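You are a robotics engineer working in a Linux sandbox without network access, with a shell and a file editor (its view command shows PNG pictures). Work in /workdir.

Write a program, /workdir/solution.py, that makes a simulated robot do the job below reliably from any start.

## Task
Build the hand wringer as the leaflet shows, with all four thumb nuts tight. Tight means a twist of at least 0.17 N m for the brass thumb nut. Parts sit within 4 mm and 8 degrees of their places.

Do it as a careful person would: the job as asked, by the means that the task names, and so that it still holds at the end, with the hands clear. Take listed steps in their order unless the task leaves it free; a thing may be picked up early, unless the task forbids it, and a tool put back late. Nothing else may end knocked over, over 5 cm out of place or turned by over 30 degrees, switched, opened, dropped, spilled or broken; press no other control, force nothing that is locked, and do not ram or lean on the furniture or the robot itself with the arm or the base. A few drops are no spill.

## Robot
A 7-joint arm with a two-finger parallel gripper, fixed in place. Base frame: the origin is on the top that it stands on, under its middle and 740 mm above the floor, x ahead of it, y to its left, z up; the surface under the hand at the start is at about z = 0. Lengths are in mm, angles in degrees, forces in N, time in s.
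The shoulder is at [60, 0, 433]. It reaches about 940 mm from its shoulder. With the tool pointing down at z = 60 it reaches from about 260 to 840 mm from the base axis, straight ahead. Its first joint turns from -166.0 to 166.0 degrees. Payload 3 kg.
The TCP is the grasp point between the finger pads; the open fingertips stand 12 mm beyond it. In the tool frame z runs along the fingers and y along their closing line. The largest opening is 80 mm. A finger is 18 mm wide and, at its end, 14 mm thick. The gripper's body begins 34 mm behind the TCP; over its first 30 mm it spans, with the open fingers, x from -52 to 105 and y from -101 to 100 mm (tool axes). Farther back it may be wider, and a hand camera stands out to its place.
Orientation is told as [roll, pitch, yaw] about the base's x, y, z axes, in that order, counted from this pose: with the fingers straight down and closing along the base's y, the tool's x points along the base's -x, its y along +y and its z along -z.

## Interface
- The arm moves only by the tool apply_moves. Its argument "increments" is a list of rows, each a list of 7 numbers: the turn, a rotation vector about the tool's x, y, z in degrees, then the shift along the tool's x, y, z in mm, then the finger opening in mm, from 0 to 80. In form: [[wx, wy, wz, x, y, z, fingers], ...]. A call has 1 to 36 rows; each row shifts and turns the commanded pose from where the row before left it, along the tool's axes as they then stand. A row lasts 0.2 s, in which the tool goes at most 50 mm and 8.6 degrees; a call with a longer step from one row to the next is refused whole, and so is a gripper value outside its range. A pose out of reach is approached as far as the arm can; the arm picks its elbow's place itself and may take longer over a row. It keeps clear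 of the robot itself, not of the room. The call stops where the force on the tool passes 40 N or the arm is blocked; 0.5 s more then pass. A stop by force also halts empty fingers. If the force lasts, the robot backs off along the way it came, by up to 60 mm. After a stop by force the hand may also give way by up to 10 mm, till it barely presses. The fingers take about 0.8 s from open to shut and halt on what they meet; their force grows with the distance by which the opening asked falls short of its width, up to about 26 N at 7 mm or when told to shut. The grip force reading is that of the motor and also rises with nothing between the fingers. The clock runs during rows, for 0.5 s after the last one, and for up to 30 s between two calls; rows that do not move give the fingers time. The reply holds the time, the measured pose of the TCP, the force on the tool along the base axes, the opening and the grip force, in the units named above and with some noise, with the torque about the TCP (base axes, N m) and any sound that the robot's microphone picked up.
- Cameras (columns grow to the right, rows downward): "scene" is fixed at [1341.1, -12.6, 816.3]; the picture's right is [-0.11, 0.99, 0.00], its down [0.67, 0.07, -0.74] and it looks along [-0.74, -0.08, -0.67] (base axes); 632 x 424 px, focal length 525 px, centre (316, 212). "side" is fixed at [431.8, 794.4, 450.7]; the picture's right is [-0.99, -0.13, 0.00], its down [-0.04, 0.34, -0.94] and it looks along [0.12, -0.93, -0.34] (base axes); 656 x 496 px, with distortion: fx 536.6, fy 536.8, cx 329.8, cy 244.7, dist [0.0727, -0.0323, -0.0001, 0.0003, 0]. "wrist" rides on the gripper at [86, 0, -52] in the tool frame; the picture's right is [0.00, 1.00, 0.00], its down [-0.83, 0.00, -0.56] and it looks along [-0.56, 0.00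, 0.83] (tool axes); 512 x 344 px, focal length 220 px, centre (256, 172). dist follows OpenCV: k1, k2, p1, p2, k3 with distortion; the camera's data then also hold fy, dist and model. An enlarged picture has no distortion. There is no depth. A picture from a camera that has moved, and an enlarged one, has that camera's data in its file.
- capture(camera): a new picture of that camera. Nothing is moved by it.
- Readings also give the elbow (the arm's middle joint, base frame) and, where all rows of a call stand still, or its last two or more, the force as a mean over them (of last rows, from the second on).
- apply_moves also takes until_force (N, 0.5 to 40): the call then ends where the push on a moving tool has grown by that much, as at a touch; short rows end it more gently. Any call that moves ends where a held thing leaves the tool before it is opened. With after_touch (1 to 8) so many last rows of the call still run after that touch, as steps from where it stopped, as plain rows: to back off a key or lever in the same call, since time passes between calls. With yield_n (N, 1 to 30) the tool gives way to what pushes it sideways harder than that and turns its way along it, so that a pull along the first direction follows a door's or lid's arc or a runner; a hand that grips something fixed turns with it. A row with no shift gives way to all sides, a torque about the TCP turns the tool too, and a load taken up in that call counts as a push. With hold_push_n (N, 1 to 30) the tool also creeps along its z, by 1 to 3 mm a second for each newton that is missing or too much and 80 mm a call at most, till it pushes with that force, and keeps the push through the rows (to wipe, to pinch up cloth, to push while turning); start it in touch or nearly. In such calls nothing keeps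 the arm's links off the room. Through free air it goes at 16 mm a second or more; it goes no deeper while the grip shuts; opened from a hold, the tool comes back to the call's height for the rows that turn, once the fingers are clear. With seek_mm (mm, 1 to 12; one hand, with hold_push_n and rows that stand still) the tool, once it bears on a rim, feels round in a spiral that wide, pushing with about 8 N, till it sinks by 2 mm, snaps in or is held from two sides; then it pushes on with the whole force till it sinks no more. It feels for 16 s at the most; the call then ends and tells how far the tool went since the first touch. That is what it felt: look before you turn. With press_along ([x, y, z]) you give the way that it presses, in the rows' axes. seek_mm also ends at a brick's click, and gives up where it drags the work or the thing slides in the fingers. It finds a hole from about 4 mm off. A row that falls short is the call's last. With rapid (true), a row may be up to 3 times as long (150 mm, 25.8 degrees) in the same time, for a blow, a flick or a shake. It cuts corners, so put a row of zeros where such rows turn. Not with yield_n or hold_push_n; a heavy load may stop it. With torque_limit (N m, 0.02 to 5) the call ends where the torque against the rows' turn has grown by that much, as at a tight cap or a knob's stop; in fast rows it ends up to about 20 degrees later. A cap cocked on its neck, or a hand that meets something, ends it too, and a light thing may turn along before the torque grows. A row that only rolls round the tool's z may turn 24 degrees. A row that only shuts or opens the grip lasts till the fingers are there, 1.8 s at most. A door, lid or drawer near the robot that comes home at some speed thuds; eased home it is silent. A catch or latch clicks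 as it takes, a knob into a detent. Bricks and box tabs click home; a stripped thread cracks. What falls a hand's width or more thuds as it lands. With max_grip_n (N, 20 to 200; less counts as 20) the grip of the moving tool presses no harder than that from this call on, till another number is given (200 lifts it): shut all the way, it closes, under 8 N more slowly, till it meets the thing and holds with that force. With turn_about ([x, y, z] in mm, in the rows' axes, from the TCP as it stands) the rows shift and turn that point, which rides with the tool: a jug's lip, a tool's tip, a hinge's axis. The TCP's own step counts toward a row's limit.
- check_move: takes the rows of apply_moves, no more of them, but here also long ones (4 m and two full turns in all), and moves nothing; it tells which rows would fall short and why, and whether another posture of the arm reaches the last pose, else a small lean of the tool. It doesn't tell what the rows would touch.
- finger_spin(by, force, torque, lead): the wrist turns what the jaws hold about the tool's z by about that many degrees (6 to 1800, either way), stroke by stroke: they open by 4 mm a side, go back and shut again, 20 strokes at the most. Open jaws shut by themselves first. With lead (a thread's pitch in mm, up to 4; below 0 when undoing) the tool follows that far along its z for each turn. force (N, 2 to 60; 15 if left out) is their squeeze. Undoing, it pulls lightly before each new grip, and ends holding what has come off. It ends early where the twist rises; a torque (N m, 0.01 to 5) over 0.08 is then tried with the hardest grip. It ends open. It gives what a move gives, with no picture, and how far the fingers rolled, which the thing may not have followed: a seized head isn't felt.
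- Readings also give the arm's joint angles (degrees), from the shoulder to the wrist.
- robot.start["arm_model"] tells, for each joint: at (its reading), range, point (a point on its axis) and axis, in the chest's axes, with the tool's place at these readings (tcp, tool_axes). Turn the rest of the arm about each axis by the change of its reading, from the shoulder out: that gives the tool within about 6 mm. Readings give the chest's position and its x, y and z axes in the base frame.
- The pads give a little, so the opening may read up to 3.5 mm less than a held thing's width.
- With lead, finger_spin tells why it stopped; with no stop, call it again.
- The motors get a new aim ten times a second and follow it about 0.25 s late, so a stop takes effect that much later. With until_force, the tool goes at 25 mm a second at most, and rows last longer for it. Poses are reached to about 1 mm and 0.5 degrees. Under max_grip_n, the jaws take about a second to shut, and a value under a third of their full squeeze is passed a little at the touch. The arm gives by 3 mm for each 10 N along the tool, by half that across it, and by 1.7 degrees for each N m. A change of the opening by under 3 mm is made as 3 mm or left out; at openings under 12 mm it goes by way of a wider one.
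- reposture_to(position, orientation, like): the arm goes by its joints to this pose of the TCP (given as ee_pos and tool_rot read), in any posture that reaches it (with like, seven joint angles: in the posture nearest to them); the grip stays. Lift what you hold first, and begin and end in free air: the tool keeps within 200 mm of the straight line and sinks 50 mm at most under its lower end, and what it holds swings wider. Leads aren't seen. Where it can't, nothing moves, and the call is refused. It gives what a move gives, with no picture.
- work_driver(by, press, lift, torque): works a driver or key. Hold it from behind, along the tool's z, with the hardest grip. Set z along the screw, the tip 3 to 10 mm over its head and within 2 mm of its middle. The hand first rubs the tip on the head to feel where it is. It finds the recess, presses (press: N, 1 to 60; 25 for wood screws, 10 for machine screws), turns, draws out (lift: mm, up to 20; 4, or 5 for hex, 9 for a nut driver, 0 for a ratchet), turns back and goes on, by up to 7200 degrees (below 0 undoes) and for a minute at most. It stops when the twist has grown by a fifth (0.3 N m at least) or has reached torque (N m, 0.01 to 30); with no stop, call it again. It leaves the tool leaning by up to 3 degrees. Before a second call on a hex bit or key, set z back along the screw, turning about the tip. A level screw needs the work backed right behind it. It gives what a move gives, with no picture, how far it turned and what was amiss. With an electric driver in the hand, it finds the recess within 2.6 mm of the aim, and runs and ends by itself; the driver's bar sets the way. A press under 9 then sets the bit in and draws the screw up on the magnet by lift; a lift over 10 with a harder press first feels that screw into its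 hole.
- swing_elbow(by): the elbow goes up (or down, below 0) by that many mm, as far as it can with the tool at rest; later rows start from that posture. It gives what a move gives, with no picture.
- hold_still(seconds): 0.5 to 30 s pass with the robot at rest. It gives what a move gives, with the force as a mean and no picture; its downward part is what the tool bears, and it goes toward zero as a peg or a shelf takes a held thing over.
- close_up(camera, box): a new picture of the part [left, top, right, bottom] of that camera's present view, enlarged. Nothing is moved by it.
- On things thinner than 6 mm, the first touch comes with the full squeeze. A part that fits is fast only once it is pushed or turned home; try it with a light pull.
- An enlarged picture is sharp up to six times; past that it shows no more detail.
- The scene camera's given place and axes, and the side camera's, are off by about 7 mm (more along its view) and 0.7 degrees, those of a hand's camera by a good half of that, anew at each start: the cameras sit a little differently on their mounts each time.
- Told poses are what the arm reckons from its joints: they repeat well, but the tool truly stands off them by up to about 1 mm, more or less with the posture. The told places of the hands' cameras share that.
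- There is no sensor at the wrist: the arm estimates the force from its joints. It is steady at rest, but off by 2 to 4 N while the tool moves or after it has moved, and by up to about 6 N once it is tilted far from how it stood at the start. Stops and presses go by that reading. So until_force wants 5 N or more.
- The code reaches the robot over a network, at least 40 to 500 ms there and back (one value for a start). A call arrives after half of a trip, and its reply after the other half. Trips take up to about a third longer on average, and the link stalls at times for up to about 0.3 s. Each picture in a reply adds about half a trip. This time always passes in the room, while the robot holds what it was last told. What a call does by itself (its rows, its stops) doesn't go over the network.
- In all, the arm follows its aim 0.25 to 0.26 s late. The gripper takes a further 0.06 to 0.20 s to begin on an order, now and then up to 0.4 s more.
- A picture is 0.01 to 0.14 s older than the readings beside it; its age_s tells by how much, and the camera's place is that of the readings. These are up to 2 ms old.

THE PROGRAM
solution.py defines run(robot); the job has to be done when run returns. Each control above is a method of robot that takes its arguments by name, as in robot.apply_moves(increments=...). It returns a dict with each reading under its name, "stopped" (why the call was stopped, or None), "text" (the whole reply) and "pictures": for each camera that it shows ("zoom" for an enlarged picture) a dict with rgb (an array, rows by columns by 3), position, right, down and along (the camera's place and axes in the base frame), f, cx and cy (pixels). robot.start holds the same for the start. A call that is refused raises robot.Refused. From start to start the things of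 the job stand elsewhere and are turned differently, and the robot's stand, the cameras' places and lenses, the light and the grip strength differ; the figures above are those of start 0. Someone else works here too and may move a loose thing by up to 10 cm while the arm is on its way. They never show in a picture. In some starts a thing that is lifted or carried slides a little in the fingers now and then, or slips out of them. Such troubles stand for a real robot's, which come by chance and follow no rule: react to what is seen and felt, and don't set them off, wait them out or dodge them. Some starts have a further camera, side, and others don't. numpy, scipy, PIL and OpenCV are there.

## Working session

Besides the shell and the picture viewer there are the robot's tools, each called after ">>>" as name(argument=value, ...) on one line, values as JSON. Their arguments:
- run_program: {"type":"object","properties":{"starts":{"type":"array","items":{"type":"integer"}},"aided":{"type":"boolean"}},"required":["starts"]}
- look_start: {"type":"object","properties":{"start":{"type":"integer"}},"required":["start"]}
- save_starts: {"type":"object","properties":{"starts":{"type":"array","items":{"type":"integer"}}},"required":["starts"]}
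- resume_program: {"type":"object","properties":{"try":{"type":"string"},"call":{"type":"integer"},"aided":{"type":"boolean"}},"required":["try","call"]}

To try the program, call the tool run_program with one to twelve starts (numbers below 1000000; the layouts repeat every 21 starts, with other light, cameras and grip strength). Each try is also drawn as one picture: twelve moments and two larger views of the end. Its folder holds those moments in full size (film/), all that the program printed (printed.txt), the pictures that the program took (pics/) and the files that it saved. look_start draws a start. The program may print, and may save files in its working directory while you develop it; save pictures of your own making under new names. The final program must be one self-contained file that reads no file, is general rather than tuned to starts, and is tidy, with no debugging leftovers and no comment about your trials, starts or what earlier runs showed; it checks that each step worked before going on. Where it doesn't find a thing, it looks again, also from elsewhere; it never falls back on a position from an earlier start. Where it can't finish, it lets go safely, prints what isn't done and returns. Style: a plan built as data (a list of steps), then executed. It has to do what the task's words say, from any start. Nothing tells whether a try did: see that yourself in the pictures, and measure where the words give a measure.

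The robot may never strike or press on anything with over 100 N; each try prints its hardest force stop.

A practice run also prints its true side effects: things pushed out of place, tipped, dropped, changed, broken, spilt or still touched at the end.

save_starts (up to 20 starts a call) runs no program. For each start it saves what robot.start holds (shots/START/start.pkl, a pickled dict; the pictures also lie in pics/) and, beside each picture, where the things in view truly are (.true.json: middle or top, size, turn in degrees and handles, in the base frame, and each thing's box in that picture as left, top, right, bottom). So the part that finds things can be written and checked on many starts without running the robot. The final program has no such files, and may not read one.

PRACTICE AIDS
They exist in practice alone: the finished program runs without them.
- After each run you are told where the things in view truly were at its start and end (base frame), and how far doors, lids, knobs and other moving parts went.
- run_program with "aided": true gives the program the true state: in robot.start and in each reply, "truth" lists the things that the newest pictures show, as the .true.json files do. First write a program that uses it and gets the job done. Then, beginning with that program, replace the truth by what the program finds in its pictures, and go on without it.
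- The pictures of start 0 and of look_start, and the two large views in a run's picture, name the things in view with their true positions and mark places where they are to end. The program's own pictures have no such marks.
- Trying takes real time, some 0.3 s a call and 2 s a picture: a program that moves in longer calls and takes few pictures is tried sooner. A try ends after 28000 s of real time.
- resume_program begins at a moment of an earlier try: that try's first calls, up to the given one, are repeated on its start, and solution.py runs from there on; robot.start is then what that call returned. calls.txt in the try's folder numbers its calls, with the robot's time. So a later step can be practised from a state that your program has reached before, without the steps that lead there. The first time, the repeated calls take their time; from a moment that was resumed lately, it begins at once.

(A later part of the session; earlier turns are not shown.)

```bash
cd /workdir; cat src/30_vision.py src/40_arm.py
```

```text
# ---------------------------------------------------------------- fitting shapes to pictures

def in_sight(points, eye, bodies):
    """Which of the points none of the bodies (shapes and their places) hides from the eye."""
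    seen = np.ones(len(points), bool)
    for shape, place in bodies:
        into = inverse(place)
        local, local_eye = carry(into, points), carry(into, eye)
        near = seen & ((np.maximum(local, local_eye) > shape.corners[0]) & (np.minimum(local, local_eye) < shape.corners[-1])).all(1)
        if near.any():
            seen[near] = ~shape.hides(local[near], local_eye)
    return seen


class View:
    """A picture and its camera; mount is the correction to the camera's told place.

    table holds the table's hues. fill tells for each pixel how much it looks like what is sought, and covers are
    the bodies that may hide that.
    """

    def __init__(self, picture, mount=np.eye(4)):
        self.rgb = np.asarray(picture["rgb"])
        self.f, self.centre = picture["f"], np.array([picture["cx"], picture["cy"]]) - 0.5
        axes = np.array([picture["right"], picture["down"], picture["along"]], float).T
        self.told = pose(picture["position"], Rotation.from_matrix(axes).as_matrix())
        self.camera = self.told @ mount
        self.size = np.array(self.rgb.shape[1::-1])
        self.tone = cv2.GaussianBlur(np.sqrt(self.rgb.astype(np.float32) + 6), (0, 0), 0.8)
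        self.grain = 1.5 * np.median(np.linalg.norm(self.tone[:, 2:] - self.tone[:, :-2], axis=2)) / 2 + 0.02
        self.table, self.fill, self.covers = None, None, []

    def pixels(self, points):
        """Pixels of points given in the camera's frame."""
        return self.centre + self.f * points[..., :2] / np.maximum(points[..., 2:], 1.0)

    def project(self, points):
        return self.pixels(carry(inverse(self.camera), points))

    def on_level(self, pixels, z):
        """Where the rays through these pixels meet the level z."""
        flat_rays = (np.asarray(pixels, float) - self.centre) / self.f
        rays = np.concatenate([flat_rays, np.ones_like(flat_rays[..., :1])], -1) @ self.camera[:3, :3].T
        return self.camera[:3, 3] + rays * (z - self.camera[2, 3]) / np.minimum(rays[..., 2:], -1e-3)

    def inside(self, pixels, margin=0):
        return ((pixels >= margin) & (pixels <= self.size - 1 - margin)).all(-1)

    def hues(self):
        """log(red / green), log(green / blue) and log(green) of each pixel."""
        red, green, blue = cv2.split(np.log(cv2.GaussianBlur(self.rgb.astype(np.float32), (0, 0), 0.7) + 8))
        return cv2.merge([red - green, green - blue, green])

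    def gauge(self, table, bodies):
        """Finds how light the table, which has about these hues, is round each pixel; the bodies are left out."""
        pixels = np.stack(np.meshgrid(*(np.arange(4, n, 8) for n in self.size)), -1)
        hues, free = self.hues[4::8, 4::8], np.ones(self.rgb.shape[:2], bool)
        for shape, place in bodies:
            free &= ~self.silhouette(shape, place, 3)
        free = free[4::8, 4::8] & (np.abs(hues[..., :2] - table[:2]) < 0.08).all(-1)
        nodes, samples = self.on_level(pixels[1::4, 1::4], 0), self.on_level(pixels[free], 0)
        lights = np.r_[hues[free][:, 2], table[2]]
        near = np.linalg.norm(nodes[..., None, :] - samples, axis=-1) < 100
        order = np.argsort(lights)
        sums = np.concatenate([near, np.full((*near.shape[:2], 1), 12)], -1)[..., order].cumsum(-1)
        light = lights[order][(sums < sums[..., -1:] / 2).sum(-1)].astype(np.float32)
        self.table = np.dstack(np.broadcast_arrays(*table[:2], cv2.resize(light, self.size.tolist()))).astype(np.float32)

    def likeness(self, colour):
        """How much each pixel looks like a colour, from 0 to 1."""
        (low, high), hues = np.array(colour, np.float32).T, self.hues - self.table
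        like = np.clip(0.5 + (np.minimum(hues - low, high - hues) / np.float32([0.06, 0.06, 0.2])).min(2), 0, 1)
        if colour is BRASS:
            like[self.rgb[..., :2].min(2) > GLARE] = 1
        return like

    def shows(self, points):
        """Which of the points are in the picture and not covered."""
        return self.inside(self.project(points)) & in_sight(points, self.camera[:3, 3], self.covers)

    def at(self, image, points):
        """The values of an image at the pixels of the points."""
        columns, rows = np.clip(np.round(self.project(points)), 0, self.size - 1).astype(int).T
        return image[rows, columns]

    def sample(self, image, pixels):
        pixels = pixels.astype(np.float32)
        return cv2.remap(image, pixels[..., 0], pixels[..., 1], cv2.INTER_LINEAR, borderMode=cv2.BORDER_REPLICATE)

    def cover(self, bodies):
        """Names the bodies (shapes and their places) that may hide what is looked for."""
        self.covers = []
        for shape, place in bodies:
            pixels = self.project(carry(place, shape.corners))
            if (pixels.max(0) > 0).all() and (pixels.min(0) < self.size).all():
                self.covers.append((shape, place))

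    def outline(self, shape, to_camera, margin=3):
        """The edge points of a shape that are in sight, their pixels and the edges' normals there."""
        eye = inverse(to_camera)[:3, 3]
        points, tangents = shape.edges(eye)
        seen = carry(to_camera, points)
        pixels = self.pixels(seen)
        along = self.pixels(carry(to_camera, points + 0.1 * tangents)) - pixels
        length = np.linalg.norm(along, axis=1)
        keep = self.inside(pixels, margin) & (seen[:, 2] > 20) & (length > 0.02 * self.f / np.abs(seen[:, 2]))
        keep[keep] = ~shape.hides(points[keep], eye)
        keep[keep] = in_sight(carry(self.camera, seen[keep]), self.camera[:3, 3], self.covers)
        along = along[keep] / length[keep, None]
        return points[keep], pixels[keep], np.stack([-along[:, 1], along[:, 0]], 1)

    def profiles(self, pixels, normals, reach):
        """How sharply the picture changes across each edge point, from -reach to reach pixels beside it."""
        steps = np.arange(-reach - 1, reach + 2)[None, :, None]
        along = np.stack([normals[:, 1], -normals[:, 0]], 1)
        strip = sum(self.sample(self.tone, (pixels + k * along)[:, None] + steps * normals[:, None]) for k in (-1.5, 0, 1.5))
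        return np.linalg.norm(strip[:, 2:] - strip[:, :-2], axis=2) / (6 * self.grain)

    def outward(self, shape, to_camera, points, pixels, normals):
        """For the edge points on a shape's silhouette, which way of the normal leads off it (1 or -1); else 0."""
        back, aside = inverse(to_camera), 0.9 * normals / carry(to_camera, points)[:, 2:]
        rays = np.vstack([(pixels - self.centre) / self.f + side * aside for side in SIDES])
        hit = shape.hides(carry(back, 2000 * np.c_[rays, np.ones(len(rays))]), back[:3, 3], 0).reshape(2, -1)
        return hit[0].astype(int) - hit[1]

    def ridges(self, pixels, normals, outward, reach):
        """The candidates for an edge beside each point: their offsets and their weights, from 0 to 1.

        A silhouette edge counts little where the sought colour lies outside it.
        """
        g = self.profiles(pixels, normals, reach + 3)
        left, middle, right = g[:, 2:-4], g[:, 3:-3], g[:, 4:-2]
        peak = (middle >= left) & (middle > right)
        offsets = np.arange(-reach, reach + 1) + peak * 0.5 * (right - left) / np.maximum(2 * middle - left - right, 1e-6)
        height = np.maximum(middle - 0.7 * np.minimum(g[:, :-6], g[:, 6:]), 0) ** 2
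        fill = self.sample(self.fill, pixels[:, None] + np.arange(-reach - 3, reach + 4)[None, :, None] * normals[:, None])
        wrong = np.maximum(outward[:, None] * (fill[:, 6:] - fill[:, :-6]), 0)
        return offsets, peak * height / (height + 4.0) * (1 - 0.95 * wrong)

    def edge_maps(self, scale):
        """For each of eight directions, how much like an edge across it the picture is, shrunk by scale."""
        tone = cv2.resize(self.tone, None, fx=1 / scale, fy=1 / scale, interpolation=cv2.INTER_AREA)
        gx, gy = (cv2.Sobel(tone, cv2.CV_32F, *order, scale=1 / 8) for order in ((1, 0), (0, 1)))
        slopes = np.array([np.linalg.norm(gx * np.cos(a) + gy * np.sin(a), axis=2) for a in np.arange(8) * np.pi / 8])
        square = np.maximum(slopes - 1.5 * np.roll(slopes, 4, 0), 0) ** 2
        maps = (square / (square + max(0.25, 2 * self.grain / scale) ** 2)).astype(np.float32)
        return np.pad([cv2.GaussianBlur(m, (0, 0), 0.7) for m in maps], ((0, 0), (1, 1), (1, 1)))

    def silhouette(self, shape, place, margin=0):
        """Which pixels the hull of a shape takes up, widened by margin pixels."""
        mask = np.zeros(self.rgb.shape[:2], np.uint8)
        outline = cv2.convexHull(np.clip(self.project(carry(place, shape.hull)), -5000, 5000).astype(np.int32))
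        cv2.fillPoly(mask, [outline], 1)
        cv2.polylines(mask, [outline], True, 1, 2 * margin + 1)
        return mask > 0


def grid(spans, step):
    """All shifts up to the spans, step apart."""
    return np.stack(np.meshgrid(*(step * np.arange(-int(s / step), int(s / step) + 1) for s in spans)), -1).reshape(-1, len(spans))


def rater(shape, view, near, shifts, step):
    """A function that tells how well the shape fits a view's edges and colour at a place, moved by each of the shifts."""
    into = inverse(view.camera)
    blur = 0.6 * step * view.f / carry(into, near)[2]
    scale = max(1.0, blur)
    maps = view.edge_maps(scale)
    limit = np.array(maps.shape[:0:-1]) - 1
    moves = (shifts @ into[:3, :3].T).astype(np.float32)[:, None]

    def rate(place):
        outline = view.outline(shape, into @ place, margin=-len(view.rgb) / 2)
        count = len(outline[0])
        if count < 8:
            return np.zeros(len(shifts))
        points, pixels, normals = (part[np.linspace(0, count - 1, min(count, 140)).astype(int)] for part in outline)
        outward = view.outward(shape, into @ place, points, pixels, normals)
        bins = np.round(np.arctan2(normals[:, 1], normals[:, 0]) * 8 / np.pi).astype(int) % 8
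        pixels, core = (view.pixels(carry(into @ place, p).astype(np.float32) + moves) for p in (points, shape.core[:60]))
        cells = np.clip((pixels + 0.5) / scale + 1, 0, limit).astype(int)
        off = outward[:, None] * normals * (1 + blur)
        rim = (view.sample(view.fill, pixels - off) - view.sample(view.fill, pixels + off)).sum(1) / (np.abs(outward).sum() + 5)
        return maps[bins, cells[..., 1], cells[..., 0]].mean(1) + (view.sample(view.fill, core).mean(1) + rim) / 2

    return rate


def search(shape, views, places, shifts, step, keep):
    """The places, each moved by any of the shifts (step mm apart), at which the shape best fits the views."""
    raters, found, best = [rater(shape, view, places[0][:3, 3], shifts, step) for view in views], [], []
    for place in places:
        scores = sum(rate(place) for rate in raters)
        found += [(scores[k], shifted(place, shifts[k])) for k in np.argsort(scores)[-12:]]
    for _, place in sorted(found, key=lambda pair: -pair[0]):
        if len(best) < keep and all(np.abs(carry(place - other, shape.corners)).max() > 1.6 * step for other in best):
            best.append(place)
    return best


def adjust(shape, views, to_camera, sigma, reach, start=0.0):
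    """Finds the parameters x, near 0 as sigma tells, with which the shape lies on the edges in the views.

    to_camera(x, k) gives the shape's pose in the camera of view k; at x = start it is up to reach mm off.
    Returns x and the share of the shape's edges that were found.
    """
    sigma = np.asarray(sigma, float)
    x = np.zeros(len(sigma)) + start
    found = count = 0
    for blur in np.r_[reach / 2 * 0.65 ** np.arange(7), 0, 0]:
        normal, pull = np.diag(1 / sigma ** 2), -x / sigma ** 2
        found = count = 0
        for k, view in enumerate(views):
            into = to_camera(x, k)
            points, pixels, normals = view.outline(shape, into)
            if len(points) < 4:
                continue
            width = np.clip(blur * view.f / carry(into, points)[:, 2], 0.9, 12)
            outward = view.outward(shape, into, points, pixels, normals)
            offsets, weights = view.ridges(pixels, normals, outward, int(2.5 * width.max()) + 1)
            found += (weights * (np.abs(offsets) < 1.5)).max(1).sum()
            count += len(points)
            weights = weights * np.exp(-0.5 * (offsets / width[:, None]) ** 2)
            total = weights.sum(1)
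            miss = (weights * offsets).sum(1) / (total + 1e-6)
            trust = total / (total + 0.3) / (1.0 + width) ** 2
            J = np.stack([((view.pixels(carry(to_camera(x + step, k), points)) - pixels) * normals).sum(1) * 100
                          for step in 0.01 * np.eye(len(x))], 1)
            normal += J.T @ (J * trust[:, None])
            pull += J.T @ (miss * trust)
        x += np.linalg.solve(normal, pull)
    return x, found / (count + 10)


# ---------------------------------------------------------------- the arm

WRIST = (0, 0, -207)


class Arm:
    """The arm's kinematics, its readings and its moves; aim is the pose that it was last told."""

    def __init__(self, robot):
        self.robot = robot
        model, start = robot.start["arm_model"], robot.start
        chest = pose(start["chest position"], np.array(start["chest axes"], float).T)
        self.at, self.points = np.array(model["at"], float), carry(chest, model["point"])
        self.axes = np.array(model["axis"], float) @ chest[:3, :3].T
        self.axes /= np.linalg.norm(self.axes, axis=1, keepdims=True)
        self.end = chest @ pose(model["tcp"], Rotation.from_matrix(np.array(model["tool_axes"], float).T).as_matrix())
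        self.low, self.high = np.array(model["range"], float).T + [[2], [-2]]
        self.low[3], self.low[4], self.high[4] = 35, -100, 100
        self.opening = 80.0
        self.read(start)

    def read(self, reply, aim=None):
        self.tool = pose(reply["ee_pos"], Rotation.from_euler("xyz", reply["tool_rot"], degrees=True).as_matrix() @ DOWN)
        self.joints, self.width = np.array(reply["joint angles"], float), reply["width"]
        self.aim = self.tool if aim is None or reply["stopped"] or apart(aim, self.tool)[0] > 10 else aim
        self.reply, self.at_rest = reply, False
        return reply["stopped"]

    def forward(self, joints):
        """The tool's pose at these joint angles, and a point and the direction of each joint's axis."""
        turn, shift = np.eye(3), np.zeros(3)
        points, axes = np.zeros((7, 3)), np.zeros((7, 3))
        for k in range(7):
            points[k], axes[k] = turn @ self.points[k] + shift, turn @ self.axes[k]
            turn = turn @ spin(self.axes[k] * (joints[k] - self.at[k]))
            shift = points[k] - turn @ self.points[k]
        return pose(shift, turn) @ self.end, points, axes

    def solve(self, goal, joints):
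        """Joint angles near the given ones that reach the goal with the elbow upright, or None."""
        def error(q):
            tool, points, axes = self.forward(q)
            turn = cv2.Rodrigues(goal[:3, :3] @ tool[:3, :3].T)[0].ravel()
            jacobian = np.radians(np.vstack([np.cross(axes, tool[:3, 3] - points).T, 300 * axes.T]))
            return np.r_[goal[:3, 3] - tool[:3, 3], 300 * turn], jacobian

        q, damping, stiffness = np.clip(joints, self.low, self.high), 0.3, np.array([1, 1, 1, 1, 4, 1, 1.0])
        q[0], q[2] = q[0] + q[2] * np.cos(np.radians(q[1])), 0
        miss, jacobian = error(q)
        for _ in range(40):
            if miss @ miss < 0.01:
                return q
            free = np.array([1, 1, 0, 1, 1, 1, 1.0])
            for _ in range(3):
                J = jacobian * free
                step = np.linalg.solve(J.T @ J + np.diag(damping * stiffness), J.T @ miss)
                stuck = ((q <= self.low) & (step < 0)) | ((q >= self.high) & (step > 0))
                if not stuck.any():
                    break
                free[stuck] = 0
            trial = np.clip(q + step * min(1, 25 / (np.abs(step).max() + 1e-9)), self.low, self.high)
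            new_miss, new_jacobian = error(trial)
            if new_miss @ new_miss < 0.99 * miss @ miss:
                q, miss, jacobian, damping = trial, new_miss, new_jacobian, max(damping / 4, 1e-3)
            elif damping > 100:
                break
            else:
                damping *= 20
        return None

    def posture(self, goal):
        """Joint angles that reach the goal with the elbow upright, or None."""
        wrist = carry(goal, WRIST) - self.points[0]
        bearing = np.degrees(np.arctan2(wrist[1], wrist[0]))
        middle = (self.low[6] + self.high[6]) / 2
        roll = middle + wrap(bearing - np.degrees(np.arctan2(-goal[0, 1], goal[1, 1])) - middle)
        return self.solve(goal, np.array([bearing, 25, 0, 115, 0, 40, roll]))

    def at_ease(self, joints):
        """Whether every joint has some play left."""
        return np.minimum(joints - self.low, self.high - joints).min() > 5

    def balls(self, joints):
        """The centres of balls of LINK_RADIUS that cover the elbow and the forearm."""
        _, points, axes = self.forward(joints)
        forearm = [points[4] - along * axes[4] for along in (0, 70, 140, 210, 280)]
        return np.array([points[3], points[5] + 55 * axes[5], points[5] - 55 * axes[5], *forearm])

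    def height(self, joints):
        """How high the elbow or the forearm stands."""
        return self.balls(joints)[:, 2].max()

    def slide(self, goal, mm=40.0, opening=None, **options):
        """Moves the tool straight to the goal, mm a row; returns why it was stopped, if it was."""
        self.opening = self.opening if opening is None else float(opening)
        distance, angle = apart(self.aim, goal)
        count = int(max(distance / mm, angle / min(8, mm / 3))) + 1
        poses = [between(self.aim, goal, k / count) for k in range(count + 1)]
        steps = [inverse(a) @ b for a, b in zip(poses, poses[1:])]
        rows = [[*spin_of(step).tolist(), *step[:3, 3].tolist(), self.opening] for step in steps]
        for k in range(0, count, 36):
            if self.read(self.robot.apply_moves(increments=rows[k:k + 36], **options), poses[min(k + 36, count)]):
                break
        return self.reply["stopped"]

    def swing(self, joints):
        """Moves to a posture by the joints; returns why it was stopped, if it was."""
        goal = self.forward(joints)[0]
        angles = Rotation.from_matrix(goal[:3, :3] @ DOWN).as_euler("xyz", degrees=True)
        try:
            return self.read(self.robot.reposture_to(position=goal[:3, 3].tolist(), orientation=angles.tolist(),
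                                                     like=joints.tolist()), goal)
        except self.robot.Refused as refusal:
            return str(refusal)

    def seek(self):
        """Feels round for a hole below, pressing lightly, and sinks into it."""
        self.read(self.robot.apply_moves(increments=[[0, 0, 0, 0, 0, 0, self.opening]] * 5, hold_push_n=8, seek_mm=5,
                                         press_along=(-self.tool[2, :3]).tolist()))

    def drag(self, shift):
        """Moves the tool by a shift while it presses down lightly."""
        self.slide(shifted(self.tool, shift), 4, hold_push_n=6, press_along=(-self.tool[2, :3]).tolist())
        self.aim = self.tool

    def roll(self, *strokes):
        """Rolls the tool about its z, for each stroke by so many degrees with the jaws at its opening."""
        rows = []
        for degrees, self.opening in strokes:
            count, still = int(abs(degrees) / 23.5) + 1, [0, 0, 0, 0, 0, 0, self.opening]
            rows += [still] + [[0, 0, degrees / count, 0, 0, 0, self.opening]] * count + [still] * 2
        return self.read(self.robot.apply_moves(increments=rows), self.aim @ flat(0, 0, 0, sum(s[0] for s in strokes)))

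    def resists(self, torque):
        """Shuts the jaws and rolls the tool a little; tells whether this torque stopped it at once."""
        self.jaws(0)
        self.settle()
        start = self.tool
        stopped = self.read(self.robot.apply_moves(increments=[[0, 0, 3, 0, 0, 0, 0]] * 8, torque_limit=torque))
        return bool(stopped) and apart(start, self.tool)[1] < 10

    def settle(self):
        if not self.at_rest:
            self.read(self.robot.hold_still(seconds=0.5), self.aim)
            self.at_rest = True

    def jaws(self, opening):
        self.opening = float(opening)
        self.read(self.robot.apply_moves(increments=[[0, 0, 0, 0, 0, 0, self.opening]]), self.aim)


# ---------------------------------------------------------------- what stands where, and ways between

LINK_RADIUS = 66.0
HEADROOM = 785.0  # the elbow stays this low, for the shelf over the bench
SHELF = 110.0  # and a raised wrist goes no farther than this behind the frame
WALL = 260.0


class Scene:
    """The things that are known, and how far the arm keeps from them."""

    def __init__(self, arm, things):
        self.arm, self.things = arm, list(things)

    def all_of(self, kind):
        return [thing for thing in self.things if thing.kind is kind]

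    @property
    def frame(self):
        return self.all_of(FRAME)[0]

    def loose(self, kind):
        return [thing for thing in self.all_of(kind) if thing.seat is None]

    def add(self, thing):
        """Notes a thing; the rack lies under the two rollers, with its y toward the top roller."""
        self.things.append(thing)
        rollers = [roller for kind in ROLLERS for roller in self.loose(kind) if roller.racked]
        if thing.racked and self.all_of(RACK):
            rack = self.all_of(RACK)[0]
            places = [thing.place @ flat(0, side * ROLLER_PITCH / 2, -thing.kind.rest, yaw) for side in SIDES for yaw in ALONG]
            rack.place = min(places, key=lambda place: sum(apart(place, rack.place)))
        elif len(rollers) == 2 and not self.all_of(RACK):
            crank, top = (roller.place for roller in rollers)
            side = np.sign((inverse(top) @ crank)[1, 3])
            self.things.append(Thing(RACK, levelled(top @ flat(0, side * ROLLER_PITCH / 2, 0, 90 + 90 * side), 0)))

    def riders(self):
        """The rack and the rollers on it."""
        return [*self.all_of(RACK), *(roller for kind in ROLLERS[::-1] for roller in self.loose(kind) if roller.racked)]

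    def strewn(self):
        """The loose parts that are not on the rack."""
        return [thing for thing in self.things if thing.kind.grips and thing.seat is None and not thing.racked]

    def move(self, thing, place):
        """Notes a new place of a thing, and of what lies on it or under it."""
        motion, riders = place @ inverse(thing.place), self.riders()
        for other in riders if thing in riders else [thing]:
            other.place = motion @ other.place

    def move_frame(self, place):
        self.frame.place = place
        for thing in self.things:
            if thing.seat is not None:
                thing.place = place @ thing.seat

    def look_alikes(self, view, kind):
        """The pixels of a view that known things take up which may show a kind's colour."""
        mask = np.zeros(view.rgb.shape[:2], bool)
        for thing in self.things:
            if thing.kind.colour is kind.colour or thing.kind in (STAND, LEAFLET) or (thing.kind, kind) == (CRANK_ROLLER, BOARD):
                mask |= view.silhouette(thing.kind.shape, thing.place, 1)
        return mask

    def distance(self, points):
        """How far each point keeps from the things and from the table."""
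        return np.min([points[:, 2]] + [t.kind.shape.distance(carry(inverse(t.place), points)) for t in self.things], 0)

    def gap(self, shape, place, skip=(), table=True):
        """How far a body keeps from the things and from the table, up to 30 mm."""
        gap = min(30.0, carry(place, shape.hull)[:, 2].min()) if table else 30.0
        into = inverse(place)
        for thing in self.things:
            if thing not in skip and gap > -1:
                gap = shape.gap(thing.kind.shape, into @ thing.place, gap)
        return gap

    def elbow_room(self, joints):
        """How far the elbow and the forearm keep from the stand, the leaflet and the wall behind it."""
        balls = self.arm.balls(joints)
        gaps = [STAND.shape.distance(balls[1:5]).min() + 12]
        for leaflet in self.all_of(LEAFLET):
            points = carry(inverse(leaflet.place), balls)
            gaps += [LEAFLET.shape.distance(points).min(), WALL - points[:, 1].max()]
        return min(gaps) - LINK_RADIUS

    def clearance(self, joints, opening, load=None):
        """How far the arm, the hand and the load keep from everything."""
        tool, skip = self.arm.forward(joints)[0], [load.thing] if load else []
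        gap = min(self.elbow_room(joints), self.gap(hand_shape(round(opening)), tool, skip))
        return min(gap, self.gap(load.thing.kind.shape, tool @ load.in_hand, skip)) if load else gap

    def climb(self, joints, height, room):
        """Postures on a way of straight lines from this one up to the height, or None; room tells a posture's clearance."""
        arm = self.arm
        tool = arm.forward(joints)[0]
        outward = unit((tool[:3, 3] - arm.points[0]) * (1, 1, 0))
        rise, wanted = (height - tool[2, 3]) * Z, min(10, room(joints) - 1)
        bends = [(), (rise / 3,), (rise * 2 / 3,), (-60 * tool[:3, 2],), (40 * outward,), (80 * outward,)]
        for bend, out in itertools.product(bends, (0, 40, 80, 130)):
            if bend and bend[0] @ outward > out + 1:
                continue
            corners, postures = [tool, *(shifted(tool, shift) for shift in (*bend, rise + out * outward))], [joints]
            for a, b in zip(corners, corners[1:]):
                count, q = int(apart(a, b)[0] / 12) + 1, postures[-1]
                for k in range(count):
                    q = arm.solve(between(a, b, (k + 1) / count), q)
                    if q is None or room(q) < wanted:
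                        break
                else:
                    postures.append(q)
                    continue
                break
            else:
                return postures
        return None

    def route(self, goal, opening, load=None):
        """A way to the goal posture: postures to slide up through, and postures to swing to and slide down through."""
        arm = self.arm

        def room(joints):
            return self.clearance(joints, opening, load)

        @functools.cache
        def column(end, height):
            joints = (arm.joints, goal)[end]
            if not height:
                return [joints] if room(joints) > 14 else None
            return self.climb(joints, height, room) if arm.forward(joints)[0][2, 3] < height - 20 else None

        def swing_is_free(a, b):
            floor = min(arm.forward(a)[0][2, 3], arm.forward(b)[0][2, 3]) - 40
            count = int(np.abs((b - a) * (1, 1, 1, 1, 0.6, 0.6, 0.4)).max() / 1.5) + 2
            ends = np.array([room(a), room(b)])
            for share in sorted(np.arange(1, count) / count, key=lambda s: abs(s - 0.5)):
                joints = a + share * (b - a)
                wanted = min(22, (ends - 2 + count * np.array([share, 1 - share])).min())
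                if arm.forward(joints)[0][2, 3] < floor or arm.height(joints) > HEADROOM + 4 or room(joints) < wanted:
                    return False
            return True

        for heights in sorted(itertools.product((0, 215, 290, 370), repeat=2), key=lambda pair: (max(pair), sum(pair))):
            up, down = column(0, heights[0]), column(1, heights[1])
            if up and down and swing_is_free(up[-1], down[-1]):
                return up[1:], down[::-1]
        return None
```

```bash
cd /workdir; cat src/50_eyes.py
```

```text
# ---------------------------------------------------------------- finding things

FOUND = 0.4  # the score from which a fit counts
SURE = 0.55  # the same, for a thing that may be anywhere
LYING = (3, 3, 0.7, 0.2, 0.2, 5)  # how far a thing that lies flat may be off its guessed place, in mm and degrees
SEATED = (2, 2, 3, 2, 2, 3)
HELD = (0.7, 0.4, 0.4, 0.5, 0.7, 0.7)
SLID = (3, 0.4, 3, 0.7, 5, 0.7)


def blobs(mask):
    """The pixels of each patch of a mask, the largest first."""
    count, labels = cv2.connectedComponents(cv2.morphologyEx(mask.astype(np.uint8), cv2.MORPH_OPEN, np.ones((3, 3))))
    return sorted((np.argwhere(labels == k)[:, ::-1] for k in range(1, count)), key=len, reverse=True)


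def fits(shape, views, guesses, shifts, step, sigma, pivot=np.eye(4), count=5):
    """Scores and places of a shape that lies at one of the guesses, moved by one of the shifts.

    sigma tells how it may then still move, about pivot in its own frame. Further views may be a little off the first.
    """
    def to_camera(x, k):
        return shifted(intos[k] @ guess @ pivot @ twist(x) @ back, np.r_[x[4 + 2 * k:6 + 2 * k], 0] if k else 0)

    intos, back = [inverse(view.camera) for view in views], inverse(pivot)
    yield 0.0, guesses[0]
    for guess in search(shape, views, guesses, shifts, step, count):
        x, share = adjust(shape, views, to_camera, np.r_[sigma, [0.5, 0.5] * (len(views) - 1)], 2.5 * step)
        place = guess @ pivot @ twist(x) @ back
        core = carry(place, shape.core)
        colours = np.concatenate([view.at(view.fill, core[view.shows(core)]) for view in views])
        yield share * min(1.0, 0.4 + (colours.mean() if len(colours) else 0.5)), place


def best_fit(shape, view, *arguments):
    return max(fits(shape, [view], *arguments), key=lambda fit: fit[0])


def fit_lying(kind, view, place, spread, turn, sigma=LYING):
    """Fits a thing that has kept its tilt, up to spread mm and turn degrees off the place."""
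    step, upright = max(1.0, kind.size / 70, spread / 20), abs(place[2, 2]) > 0.99
    turns = grid([min(turn, kind.period / 2) if upright else turn], np.degrees(3 * step / kind.size))[:, 0]
    guesses = [turned(place, angle * Z, carry(place, kind.shape.middle)) for angle in turns]
    return best_fit(kind.shape, view, guesses, grid((spread, spread, 0), step), step, sigma, pose(turn=place[:3, :3].T))


def carve(kind, views, point, scene):
    """Where the room is that a kind's colour takes up near a point in all the views, and its longest direction; or None."""
    reach, votes = 0.6 * kind.size + 15, []
    points = point + grid((reach, reach, 36), max(1.5, kind.size / 60))
    points = points[(points[:, 2] > 0) & (sum(view.at(view.fill, points) > 0.5 for view in views) > 1)]
    for view in views:
        known = view.at(scene.look_alikes(view, kind), points) | ~view.shows(points)
        votes.append(np.where(known, 0.1, view.at(view.fill, points) + 0.03))
    weights = np.prod(votes, 0)
    if (weights > 0.05).sum() < 10:
        return None
    for _ in range(5):
        near = weights * np.exp(-(np.linalg.norm(points - point, axis=1) / (0.7 * kind.size)) ** 4)
        point = np.average(points, 0, near)
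    return point, np.linalg.eigh(np.cov(points.T, aweights=near))[1][:, -1]


def fit_tumbled(kind, views, point, axis, scene):
    """Fits a thing that lies in any attitude at about this point, or along this axis if it is long."""
    def doubt(place):
        """The toll for a place in which the thing would float, or stick in another."""
        return 0.06 * np.clip(max(scene.gap(shape, place), -scene.gap(shape, place, scene.strewn() + scene.riders())) - 1, 0, 4)

    shape, step, pivot = kind.shape, max(1.5, kind.size / 50), pose(kind.shape.middle)
    if kind.size > 100:
        ends = np.degrees([(np.arctan2(a * axis[1], a * axis[0]), -np.arcsin(a * axis[2])) for a in SIDES])
        turns = [spin(yaw * Z) @ spin(tilt * Y) @ spin(roll * X) for end in ends[:1 + (kind.period == 360)]
                 for yaw, tilt in end + grid((3, 3), 3) for roll in grid([min(kind.flip / 2, 90)], 22.5)[:, 0]]
        shifts = grid((8 * step, 2 * step, 3 * step), step) @ np.array([axis, np.cross(Z, axis), Z])
    else:
        yaws = np.arange(0, 360, 15 if kind.size < 50 else 10)
        turns = [spin(yaw * Z) for yaw in yaws[yaws <= kind.period]]
        turns += [turn @ spin(180 * X) for turn in turns if kind.flip == 360]
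        turns += [spin(yaw * Z) @ spin(tilt * spin(way * Z) @ X) for yaw in yaws
                  for tilt in np.arange(30, min(kind.flip / 2, 150) + 1, 30) for way in range(0, kind.period or 1, 30)]
        shifts = grid((4 * step, 4 * step, 2 * step), step)
    guesses = [pose(point - step * Z, turn) @ inverse(pivot) for turn in turns]
    guesses = [shifted(guess, max(0, step - carry(guess, shape.hull)[:, 2].min()) * Z) for guess in guesses]
    sigma = (4, 4, 4, 10 if kind.flip else 0.01, 10, 10 if kind.period else 0.01)
    return max(((score - doubt(place), place) for score, place in fits(shape, views, guesses, shifts, step, sigma, pivot, 14)),
               key=lambda fit: fit[0])


def settled(kind, place):
    """The place of a thing, set right where it all but lies on a face on the table or in the rack."""
    shape, face = kind.shape, np.abs(place[2, :3]).argmax()
    up = place[:3, face] * np.sign(place[2, face])
    level = turned(place, np.degrees(np.cross(up, Z)), carry(place, shape.middle))
    for drop in (carry(level, shape.hull)[:, 2].min(), *[level[2, 3] - kind.rest] * bool(kind.rest)):
        if np.abs(carry(shifted(level, -drop * Z) - place, shape.hull)).max() < 2.5:
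            return shifted(level, -drop * Z)
    return place


def overview(picture):
    """The places of the frame and of the leaflet in a picture of the whole bench; None for one that is not found.

    Seen from before the leaflet, the frame's x points to the right.
    """
    view = View(picture)
    view.table = np.median(view.hues, (0, 1))
    view.cover([(STAND.shape, np.eye(4)), (shoulder_shape(), np.eye(4))])
    view.fill = view.likeness(GREEN)
    for blob in blobs(view.fill > 0.5)[:2]:
        guess = flat(*view.on_level(blob.mean(0), 30)[:2])
        score, frame = fit_lying(FRAME, view, guess, 50, 90, (8, 8, 5, 0.3, 0.3, 4))
        if score > FOUND:
            break
    else:
        return None, None
    light, window = np.ascontiguousarray(view.hues[..., 2]), np.ones((int(view.f / 45) | 1,) * 2, np.uint8)
    around = grid((200, 100, 0), 25)
    table = np.median(view.sample(light, view.project(carry(frame, around[np.abs(around[:, 0]) > 140]))[None]))
    paper = cv2.morphologyEx(light, cv2.MORPH_CLOSE, window)
    view.fill = cv2.blur(((paper > table + 0.2) & (paper - cv2.erode(light, window) > 0.25)).astype(np.float32), window.shape)
    guesses = [frame @ flat(0, 0, 0, side) @ flat(0, 200, 0, yaw) for side in (0, 180) for yaw in range(-40, 41, 4)]
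    score, leaflet = best_fit(LEAFLET.shape, view, guesses, grid((300, 300, 0), 12), 12, (10, 10, 5, 0.5, 0.5, 4))
    if (inverse(frame) @ leaflet)[1, 3] < 0:
        frame = frame @ flat(0, 0, 0, 180)
    if score < SURE or FRAME.shape.gap(LEAFLET.shape, inverse(frame) @ leaflet, 20) < 10:
        return levelled(frame, 0), None
    return levelled(frame, 0), levelled(frame, 0) @ levelled(inverse(frame) @ leaflet, 0)


class Eyes:
    """The camera on the hand: lens is its told pose in the tool's frame, mount the correction to it."""

    def __init__(self, robot, arm, scene):
        self.robot, self.arm, self.scene = robot, arm, scene
        self.wide = View(robot.start["pictures"]["wrist"])
        self.lens, self.mount = inverse(arm.tool) @ self.wide.told, np.eye(4)
        self.table = None

    def picture(self, points=None):
        """A new picture, enlarged to the points if there are any."""
        self.arm.settle()
        if points is None:
            return View(self.robot.capture(camera="wrist")["pictures"]["wrist"], self.mount)
        size = self.wide.size
        pixels = np.clip(self.wide.pixels(carry(inverse(self.arm.tool @ self.lens @ self.mount), points)), 0, size)
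        half = np.clip((np.ptp(pixels, axis=0) / size).max(), 0.17, 1) * size / 2
        middle = np.clip((pixels.min(0) + pixels.max(0)) / 2, half, size - half)
        reply = self.robot.close_up(camera="wrist", box=np.r_[middle - half, middle + half].tolist())
        return View(reply["pictures"]["zoom"], self.mount)

    def bodies(self, *skip):
        """All that can hide something from the camera."""
        fingers = (hand_shape(round(self.arm.width), False), self.arm.tool)
        return [fingers] + [(thing.kind.shape, thing.place) for thing in self.scene.things if thing not in skip]

    def expect(self, thing, view):
        """Prepares a view for fitting the thing."""
        if view.table is None:
            view.gauge(self.table, [(thing.kind.shape, thing.place), *self.bodies()[1:]])
        view.fill = view.likeness(thing.kind.colour)
        view.cover(self.bodies(thing))
        return view

    def close_view(self, thing, margin):
        """A new picture of a thing and a margin round it, prepared for fitting the thing."""
        corners = thing.kind.shape.corners
        return self.expect(thing, self.picture(carry(thing.place, corners + margin * np.sign(corners - corners.mean(0)))))

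    def viewpoints(self, points, distance, skip, load, best_pitch):
        """Postures that show the points from this distance, the best first; with a load, the camera may look past it."""
        camera, target, found = self.lens @ self.mount, (points.min(0) + points.max(0)) / 2, []
        bearing = np.degrees(np.arctan2(*(target - self.arm.points[0])[1::-1]))
        for pitch, turn, aside in itertools.product((20, 0, 35, -15), range(0, 360, 30), (0, 0.6, -0.6) if load else (0,)):
            axes = spin((bearing + turn) * Z) @ DOWN @ spin(pitch * Y)
            eye = target - distance * axes @ camera[:3, :3] @ unit(Z + aside * X)
            tool = pose(eye - axes @ camera[:3, 3], axes)
            wrist = carry(inverse(self.scene.frame.place) @ tool, WRIST)
            joints = self.arm.posture(tool) if tool[2, 3] > 125 and wrist[1] < SHELF else None
            if joints is None or not self.arm.at_ease(joints) or self.scene.clearance(joints, self.arm.width, load) < 22:
                continue
            bodies = [(hand_shape(round(self.arm.width), False), tool)] + self.bodies(*skip, load and load.thing)[1:]
            if load:
                bodies.append((load.thing.kind.shape, tool @ load.in_hand))
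            seen = in_sight(points, eye, bodies) & self.wide.inside(self.wide.pixels(carry(inverse(tool @ camera), points)), 10)
            found.append((abs(pitch - best_pitch) / 200 + np.abs(joints - self.arm.joints).sum() / 2000 - seen.mean(), joints))
        return [joints for _, joints in sorted(found, key=lambda pair: pair[0])]

    def learn_table(self, view):
        """Takes the table's hues from around the frame."""
        around = grid((200, 130, 0), 10)
        pixels = view.project(carry(self.scene.frame.place, around[(np.abs(around) > (150, 95, 0)).any(1)]))
        self.table = np.median(view.sample(view.hues, pixels[view.inside(pixels)][None])[0], 0)

    def calibrate(self, views):
        """Finds the camera's mount and the frame's place from several views of the frame; tells how well they fit."""
        def to_camera(x, k):
            return inverse(views[k].camera @ twist(x[:6])) @ frame @ twist(x[6:])

        def misses(x):
            return np.concatenate([x / sigma] + [0.3 * (views[k].pixels(carry(to_camera(x, k), points)) - pixels).ravel()
                                                 for k, points, pixels in sightings])

        frame, sigma, sightings = self.scene.frame.place, np.array([5, 5, 5, 0.6, 0.6, 0.6, 10, 10, 0.1, 0.02, 0.02, 3]), []
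        for k, view in enumerate(views):
            view.gauge(self.table, [])
            view.fill = view.likeness(GREEN)
            score, place = best_fit(FRAME.shape, view, [frame], grid((18, 18, 12), 2), 2, (5, 5, 5, 1, 1, 1.5))
            points, pixels, _ = view.outline(FRAME.shape, inverse(view.camera) @ place)
            if score > FOUND:
                sightings.append((k, points[::20], pixels[::20]))
        rough = least_squares(misses, np.zeros(12), loss="soft_l1").x
        x, share = adjust(FRAME.shape, views, lambda x, k: to_camera(rough + x, k), sigma, 1.5)
        self.mount = self.mount @ twist((rough + x)[:6])
        self.scene.move_frame(levelled(frame @ twist((rough + x)[6:]), 0))
        return share

    def locate(self, thing, spread, turn, view=None):
        """Looks for a thing near its place; returns the score and the place, with the height and the tilt as they were."""
        view = self.expect(thing, view) if view else self.close_view(thing, spread + 2)
        score, place = fit_lying(thing.kind, view, thing.place, spread, turn)
        before, after = (carry(T, thing.kind.shape.middle) for T in (thing.place, place))
        yaw = yaw_of(place @ inverse(thing.place))
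        return score, shifted(turned(thing.place, yaw * Z, before), (after - before) * (1, 1, 0))

    def identify(self, kinds, overall, blob):
        """The best score for one of these kinds at a blob of a picture, and the thing if it lies there in full view."""
        patches = [overall.on_level(blob, kind.rest + 8) for kind in kinds]
        middles = [(points.min(0) + points.max(0)) / 2 for points in patches]
        span, size = np.ptp(patches[0], axis=0).max() / 2, max(kind.size for kind in kinds)
        view = self.picture(middles[0] + grid((1, 1, 0), 1) * (span + 0.25 * size + 6))
        fits = [(*self.locate(Thing(kind, flat(x, y, kind.rest)), max(8, 0.2 * kind.size, span - 0.4 * kind.size), 180, view), kind)
                for kind, (x, y, _) in zip(kinds, middles)]
        score, place, kind = max(fits, key=lambda fit: fit[0])
        clear = self.scene.gap(kind.shape, place, self.scene.all_of(RACK), table=False) > -2
        whole = view.shows(carry(place, kind.shape.skin)).mean() > 0.8
        return score * clear, Thing(kind, place) if score > SURE and clear and whole else None

    def spot(self, view, missing):
        """Adds the missing things that lie in a view as they were laid out; returns the points that stay in doubt."""
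        doubts = [np.zeros((0, 3))]
        for colour in (BLUE, WOOD, PALE, GREEN, RED, BRASS, BLACK):
            mask = view.likeness(colour) > 0.5
            while kinds := [kind for kind in missing() if kind.colour is colour]:
                view.cover(self.bodies())
                for shape, place in self.bodies()[1:]:
                    mask &= ~view.silhouette(shape, place, 1)
                blob = next(iter(blobs(mask)), None)
                if blob is None:
                    break
                mask[blob[:, 1], blob[:, 0]] = False
                points, size = view.on_level(blob, kinds[0].rest + 8), kinds[0].size
                width, length = sorted(cv2.minAreaRect(points[:, :2].astype(np.float32))[1])
                ragged = size > 100 and len(blob) < 0.45 * np.prod(cv2.minAreaRect(blob.astype(np.float32))[1])
                if ragged or not (7 < width < 100 and 0.25 * size < length < 1.3 * size + 50) or view.shows(points).mean() < 0.6:
                    continue
                whole = view.inside(blob, 3).all() and np.linalg.norm(points - view.camera[:3, 3], axis=1).min() < 560
                score, thing = self.identify(kinds, view, blob) if whole else (FOUND, None)
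                if thing:
                    self.scene.add(thing)
                elif score > 0.3:
                    doubts.append(points)
        view.cover(self.bodies())
        return np.vstack(doubts)

    def suspects(self, view, kind):
        """The points at which a lost thing may lie: where a view shows its colour, and not on a known thing."""
        eye = view.camera[:3, 3]
        for blob in blobs((view.likeness(kind.colour) > 0.5) & ~self.scene.look_alikes(view, kind)):
            ray = unit(view.on_level(blob.mean(0), 0) - eye)
            points = eye + np.arange(20, 620, 3)[:, None] * ray
            hits = points[self.scene.distance(points) < 0]
            if len(hits) and in_sight(hits[:1], eye, self.bodies()[:1])[0]:
                sides = np.sort(cv2.minAreaRect(blob.astype(np.float32))[1]) + 1
                width, length = sides * carry(inverse(view.camera), hits[0])[2] / view.f
                if width > 7 and 0.4 * kind.size < length < 1.4 * kind.size + 20 and len(blob) > 0.4 * sides.prod():
                    yield hits[0] - 12 * ray

    def in_hand(self, load, spread):
        """Fits the held part, which may have slid and swung between the jaws; returns the score and its pose in them.

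        A picture hardly tells how far off the part is: unless it has clearly slid, it keeps its distance.
        """
        view = self.close_view(load.thing, spread + 2)
        shape, size, tool = load.thing.kind.shape, load.thing.kind.size, view.told @ inverse(self.lens)
        step, pivot, into = max(0.8, size / 160), inverse(load.in_hand), inverse(view.camera) @ tool
        swings = grid([2.5 * spread * min(1, 60 / size)], np.degrees(3 * step / size))[:, 0]
        guesses = [tool @ twist((0, 0, 0, 0, angle, 0)) @ load.in_hand for angle in swings]
        stayed = best_fit(shape, view, [tool @ load.in_hand], np.zeros((1, 3)), step, HELD, pivot)
        slid = best_fit(shape, view, guesses, grid((spread, 0, spread), step) @ tool[:3, :3].T, step, SLID, pivot)
        score, motion = stayed[0], inverse(tool) @ stayed[1] @ pivot
        if slid[0] > stayed[0] + 0.04:
            score, motion = slid[0], inverse(tool) @ slid[1] @ pivot
            start = np.r_[motion[:3, 3], spin_of(motion)]
            motion = twist(adjust(shape, [view], lambda x, _: into @ twist(x) @ load.in_hand, SLID, 0, start)[0])
        middle = carry(load.in_hand, shape.corners.mean(0))
        shift, ray = carry(motion, middle) - middle, unit(carry(motion, middle) - inverse(into)[:3, 3])
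        if np.linalg.norm(np.cross(shift, ray)) < 1.3 and abs(shift @ ray) < 5.5:
            motion = shifted(motion, -0.9 * (shift @ ray) * ray)
        return score, motion @ load.in_hand

    def frame_near(self, x, span, spread):
        """Fits the frame by its piece round x, as it shows from here; returns the score and its place."""
        frame, skin = self.scene.frame, FRAME.shape.skin
        view = self.expect(frame, self.picture(carry(frame.place, skin[np.abs(skin[:, 0] - x) < span] * (1.05, 1.05, 1))))
        return best_fit(FRAME.shape, view, [levelled(frame.place, 0)], grid((spread, spread, 0), 1), 1, (2, 2, 1, 0.1, 0.1, 0.3))

    def seated(self, thing):
        """Fits a part that is in its seat or a little over it; returns the score and how far it is off, in mm and degrees.

        Up to 2 mm along the line of sight are put down to the picture.
        """
        view = self.close_view(thing, 16)
        score, place = best_fit(thing.kind.shape, view, [shifted(thing.place, 4 * Z)], grid((2, 2, 7), 1), 1, SEATED)
        ray = unit((place - view.camera)[:3, 3])
        return score, *apart(thing.place, shifted(place, np.clip((thing.place - place)[:3, 3] @ ray, -2, 2) * ray))
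```

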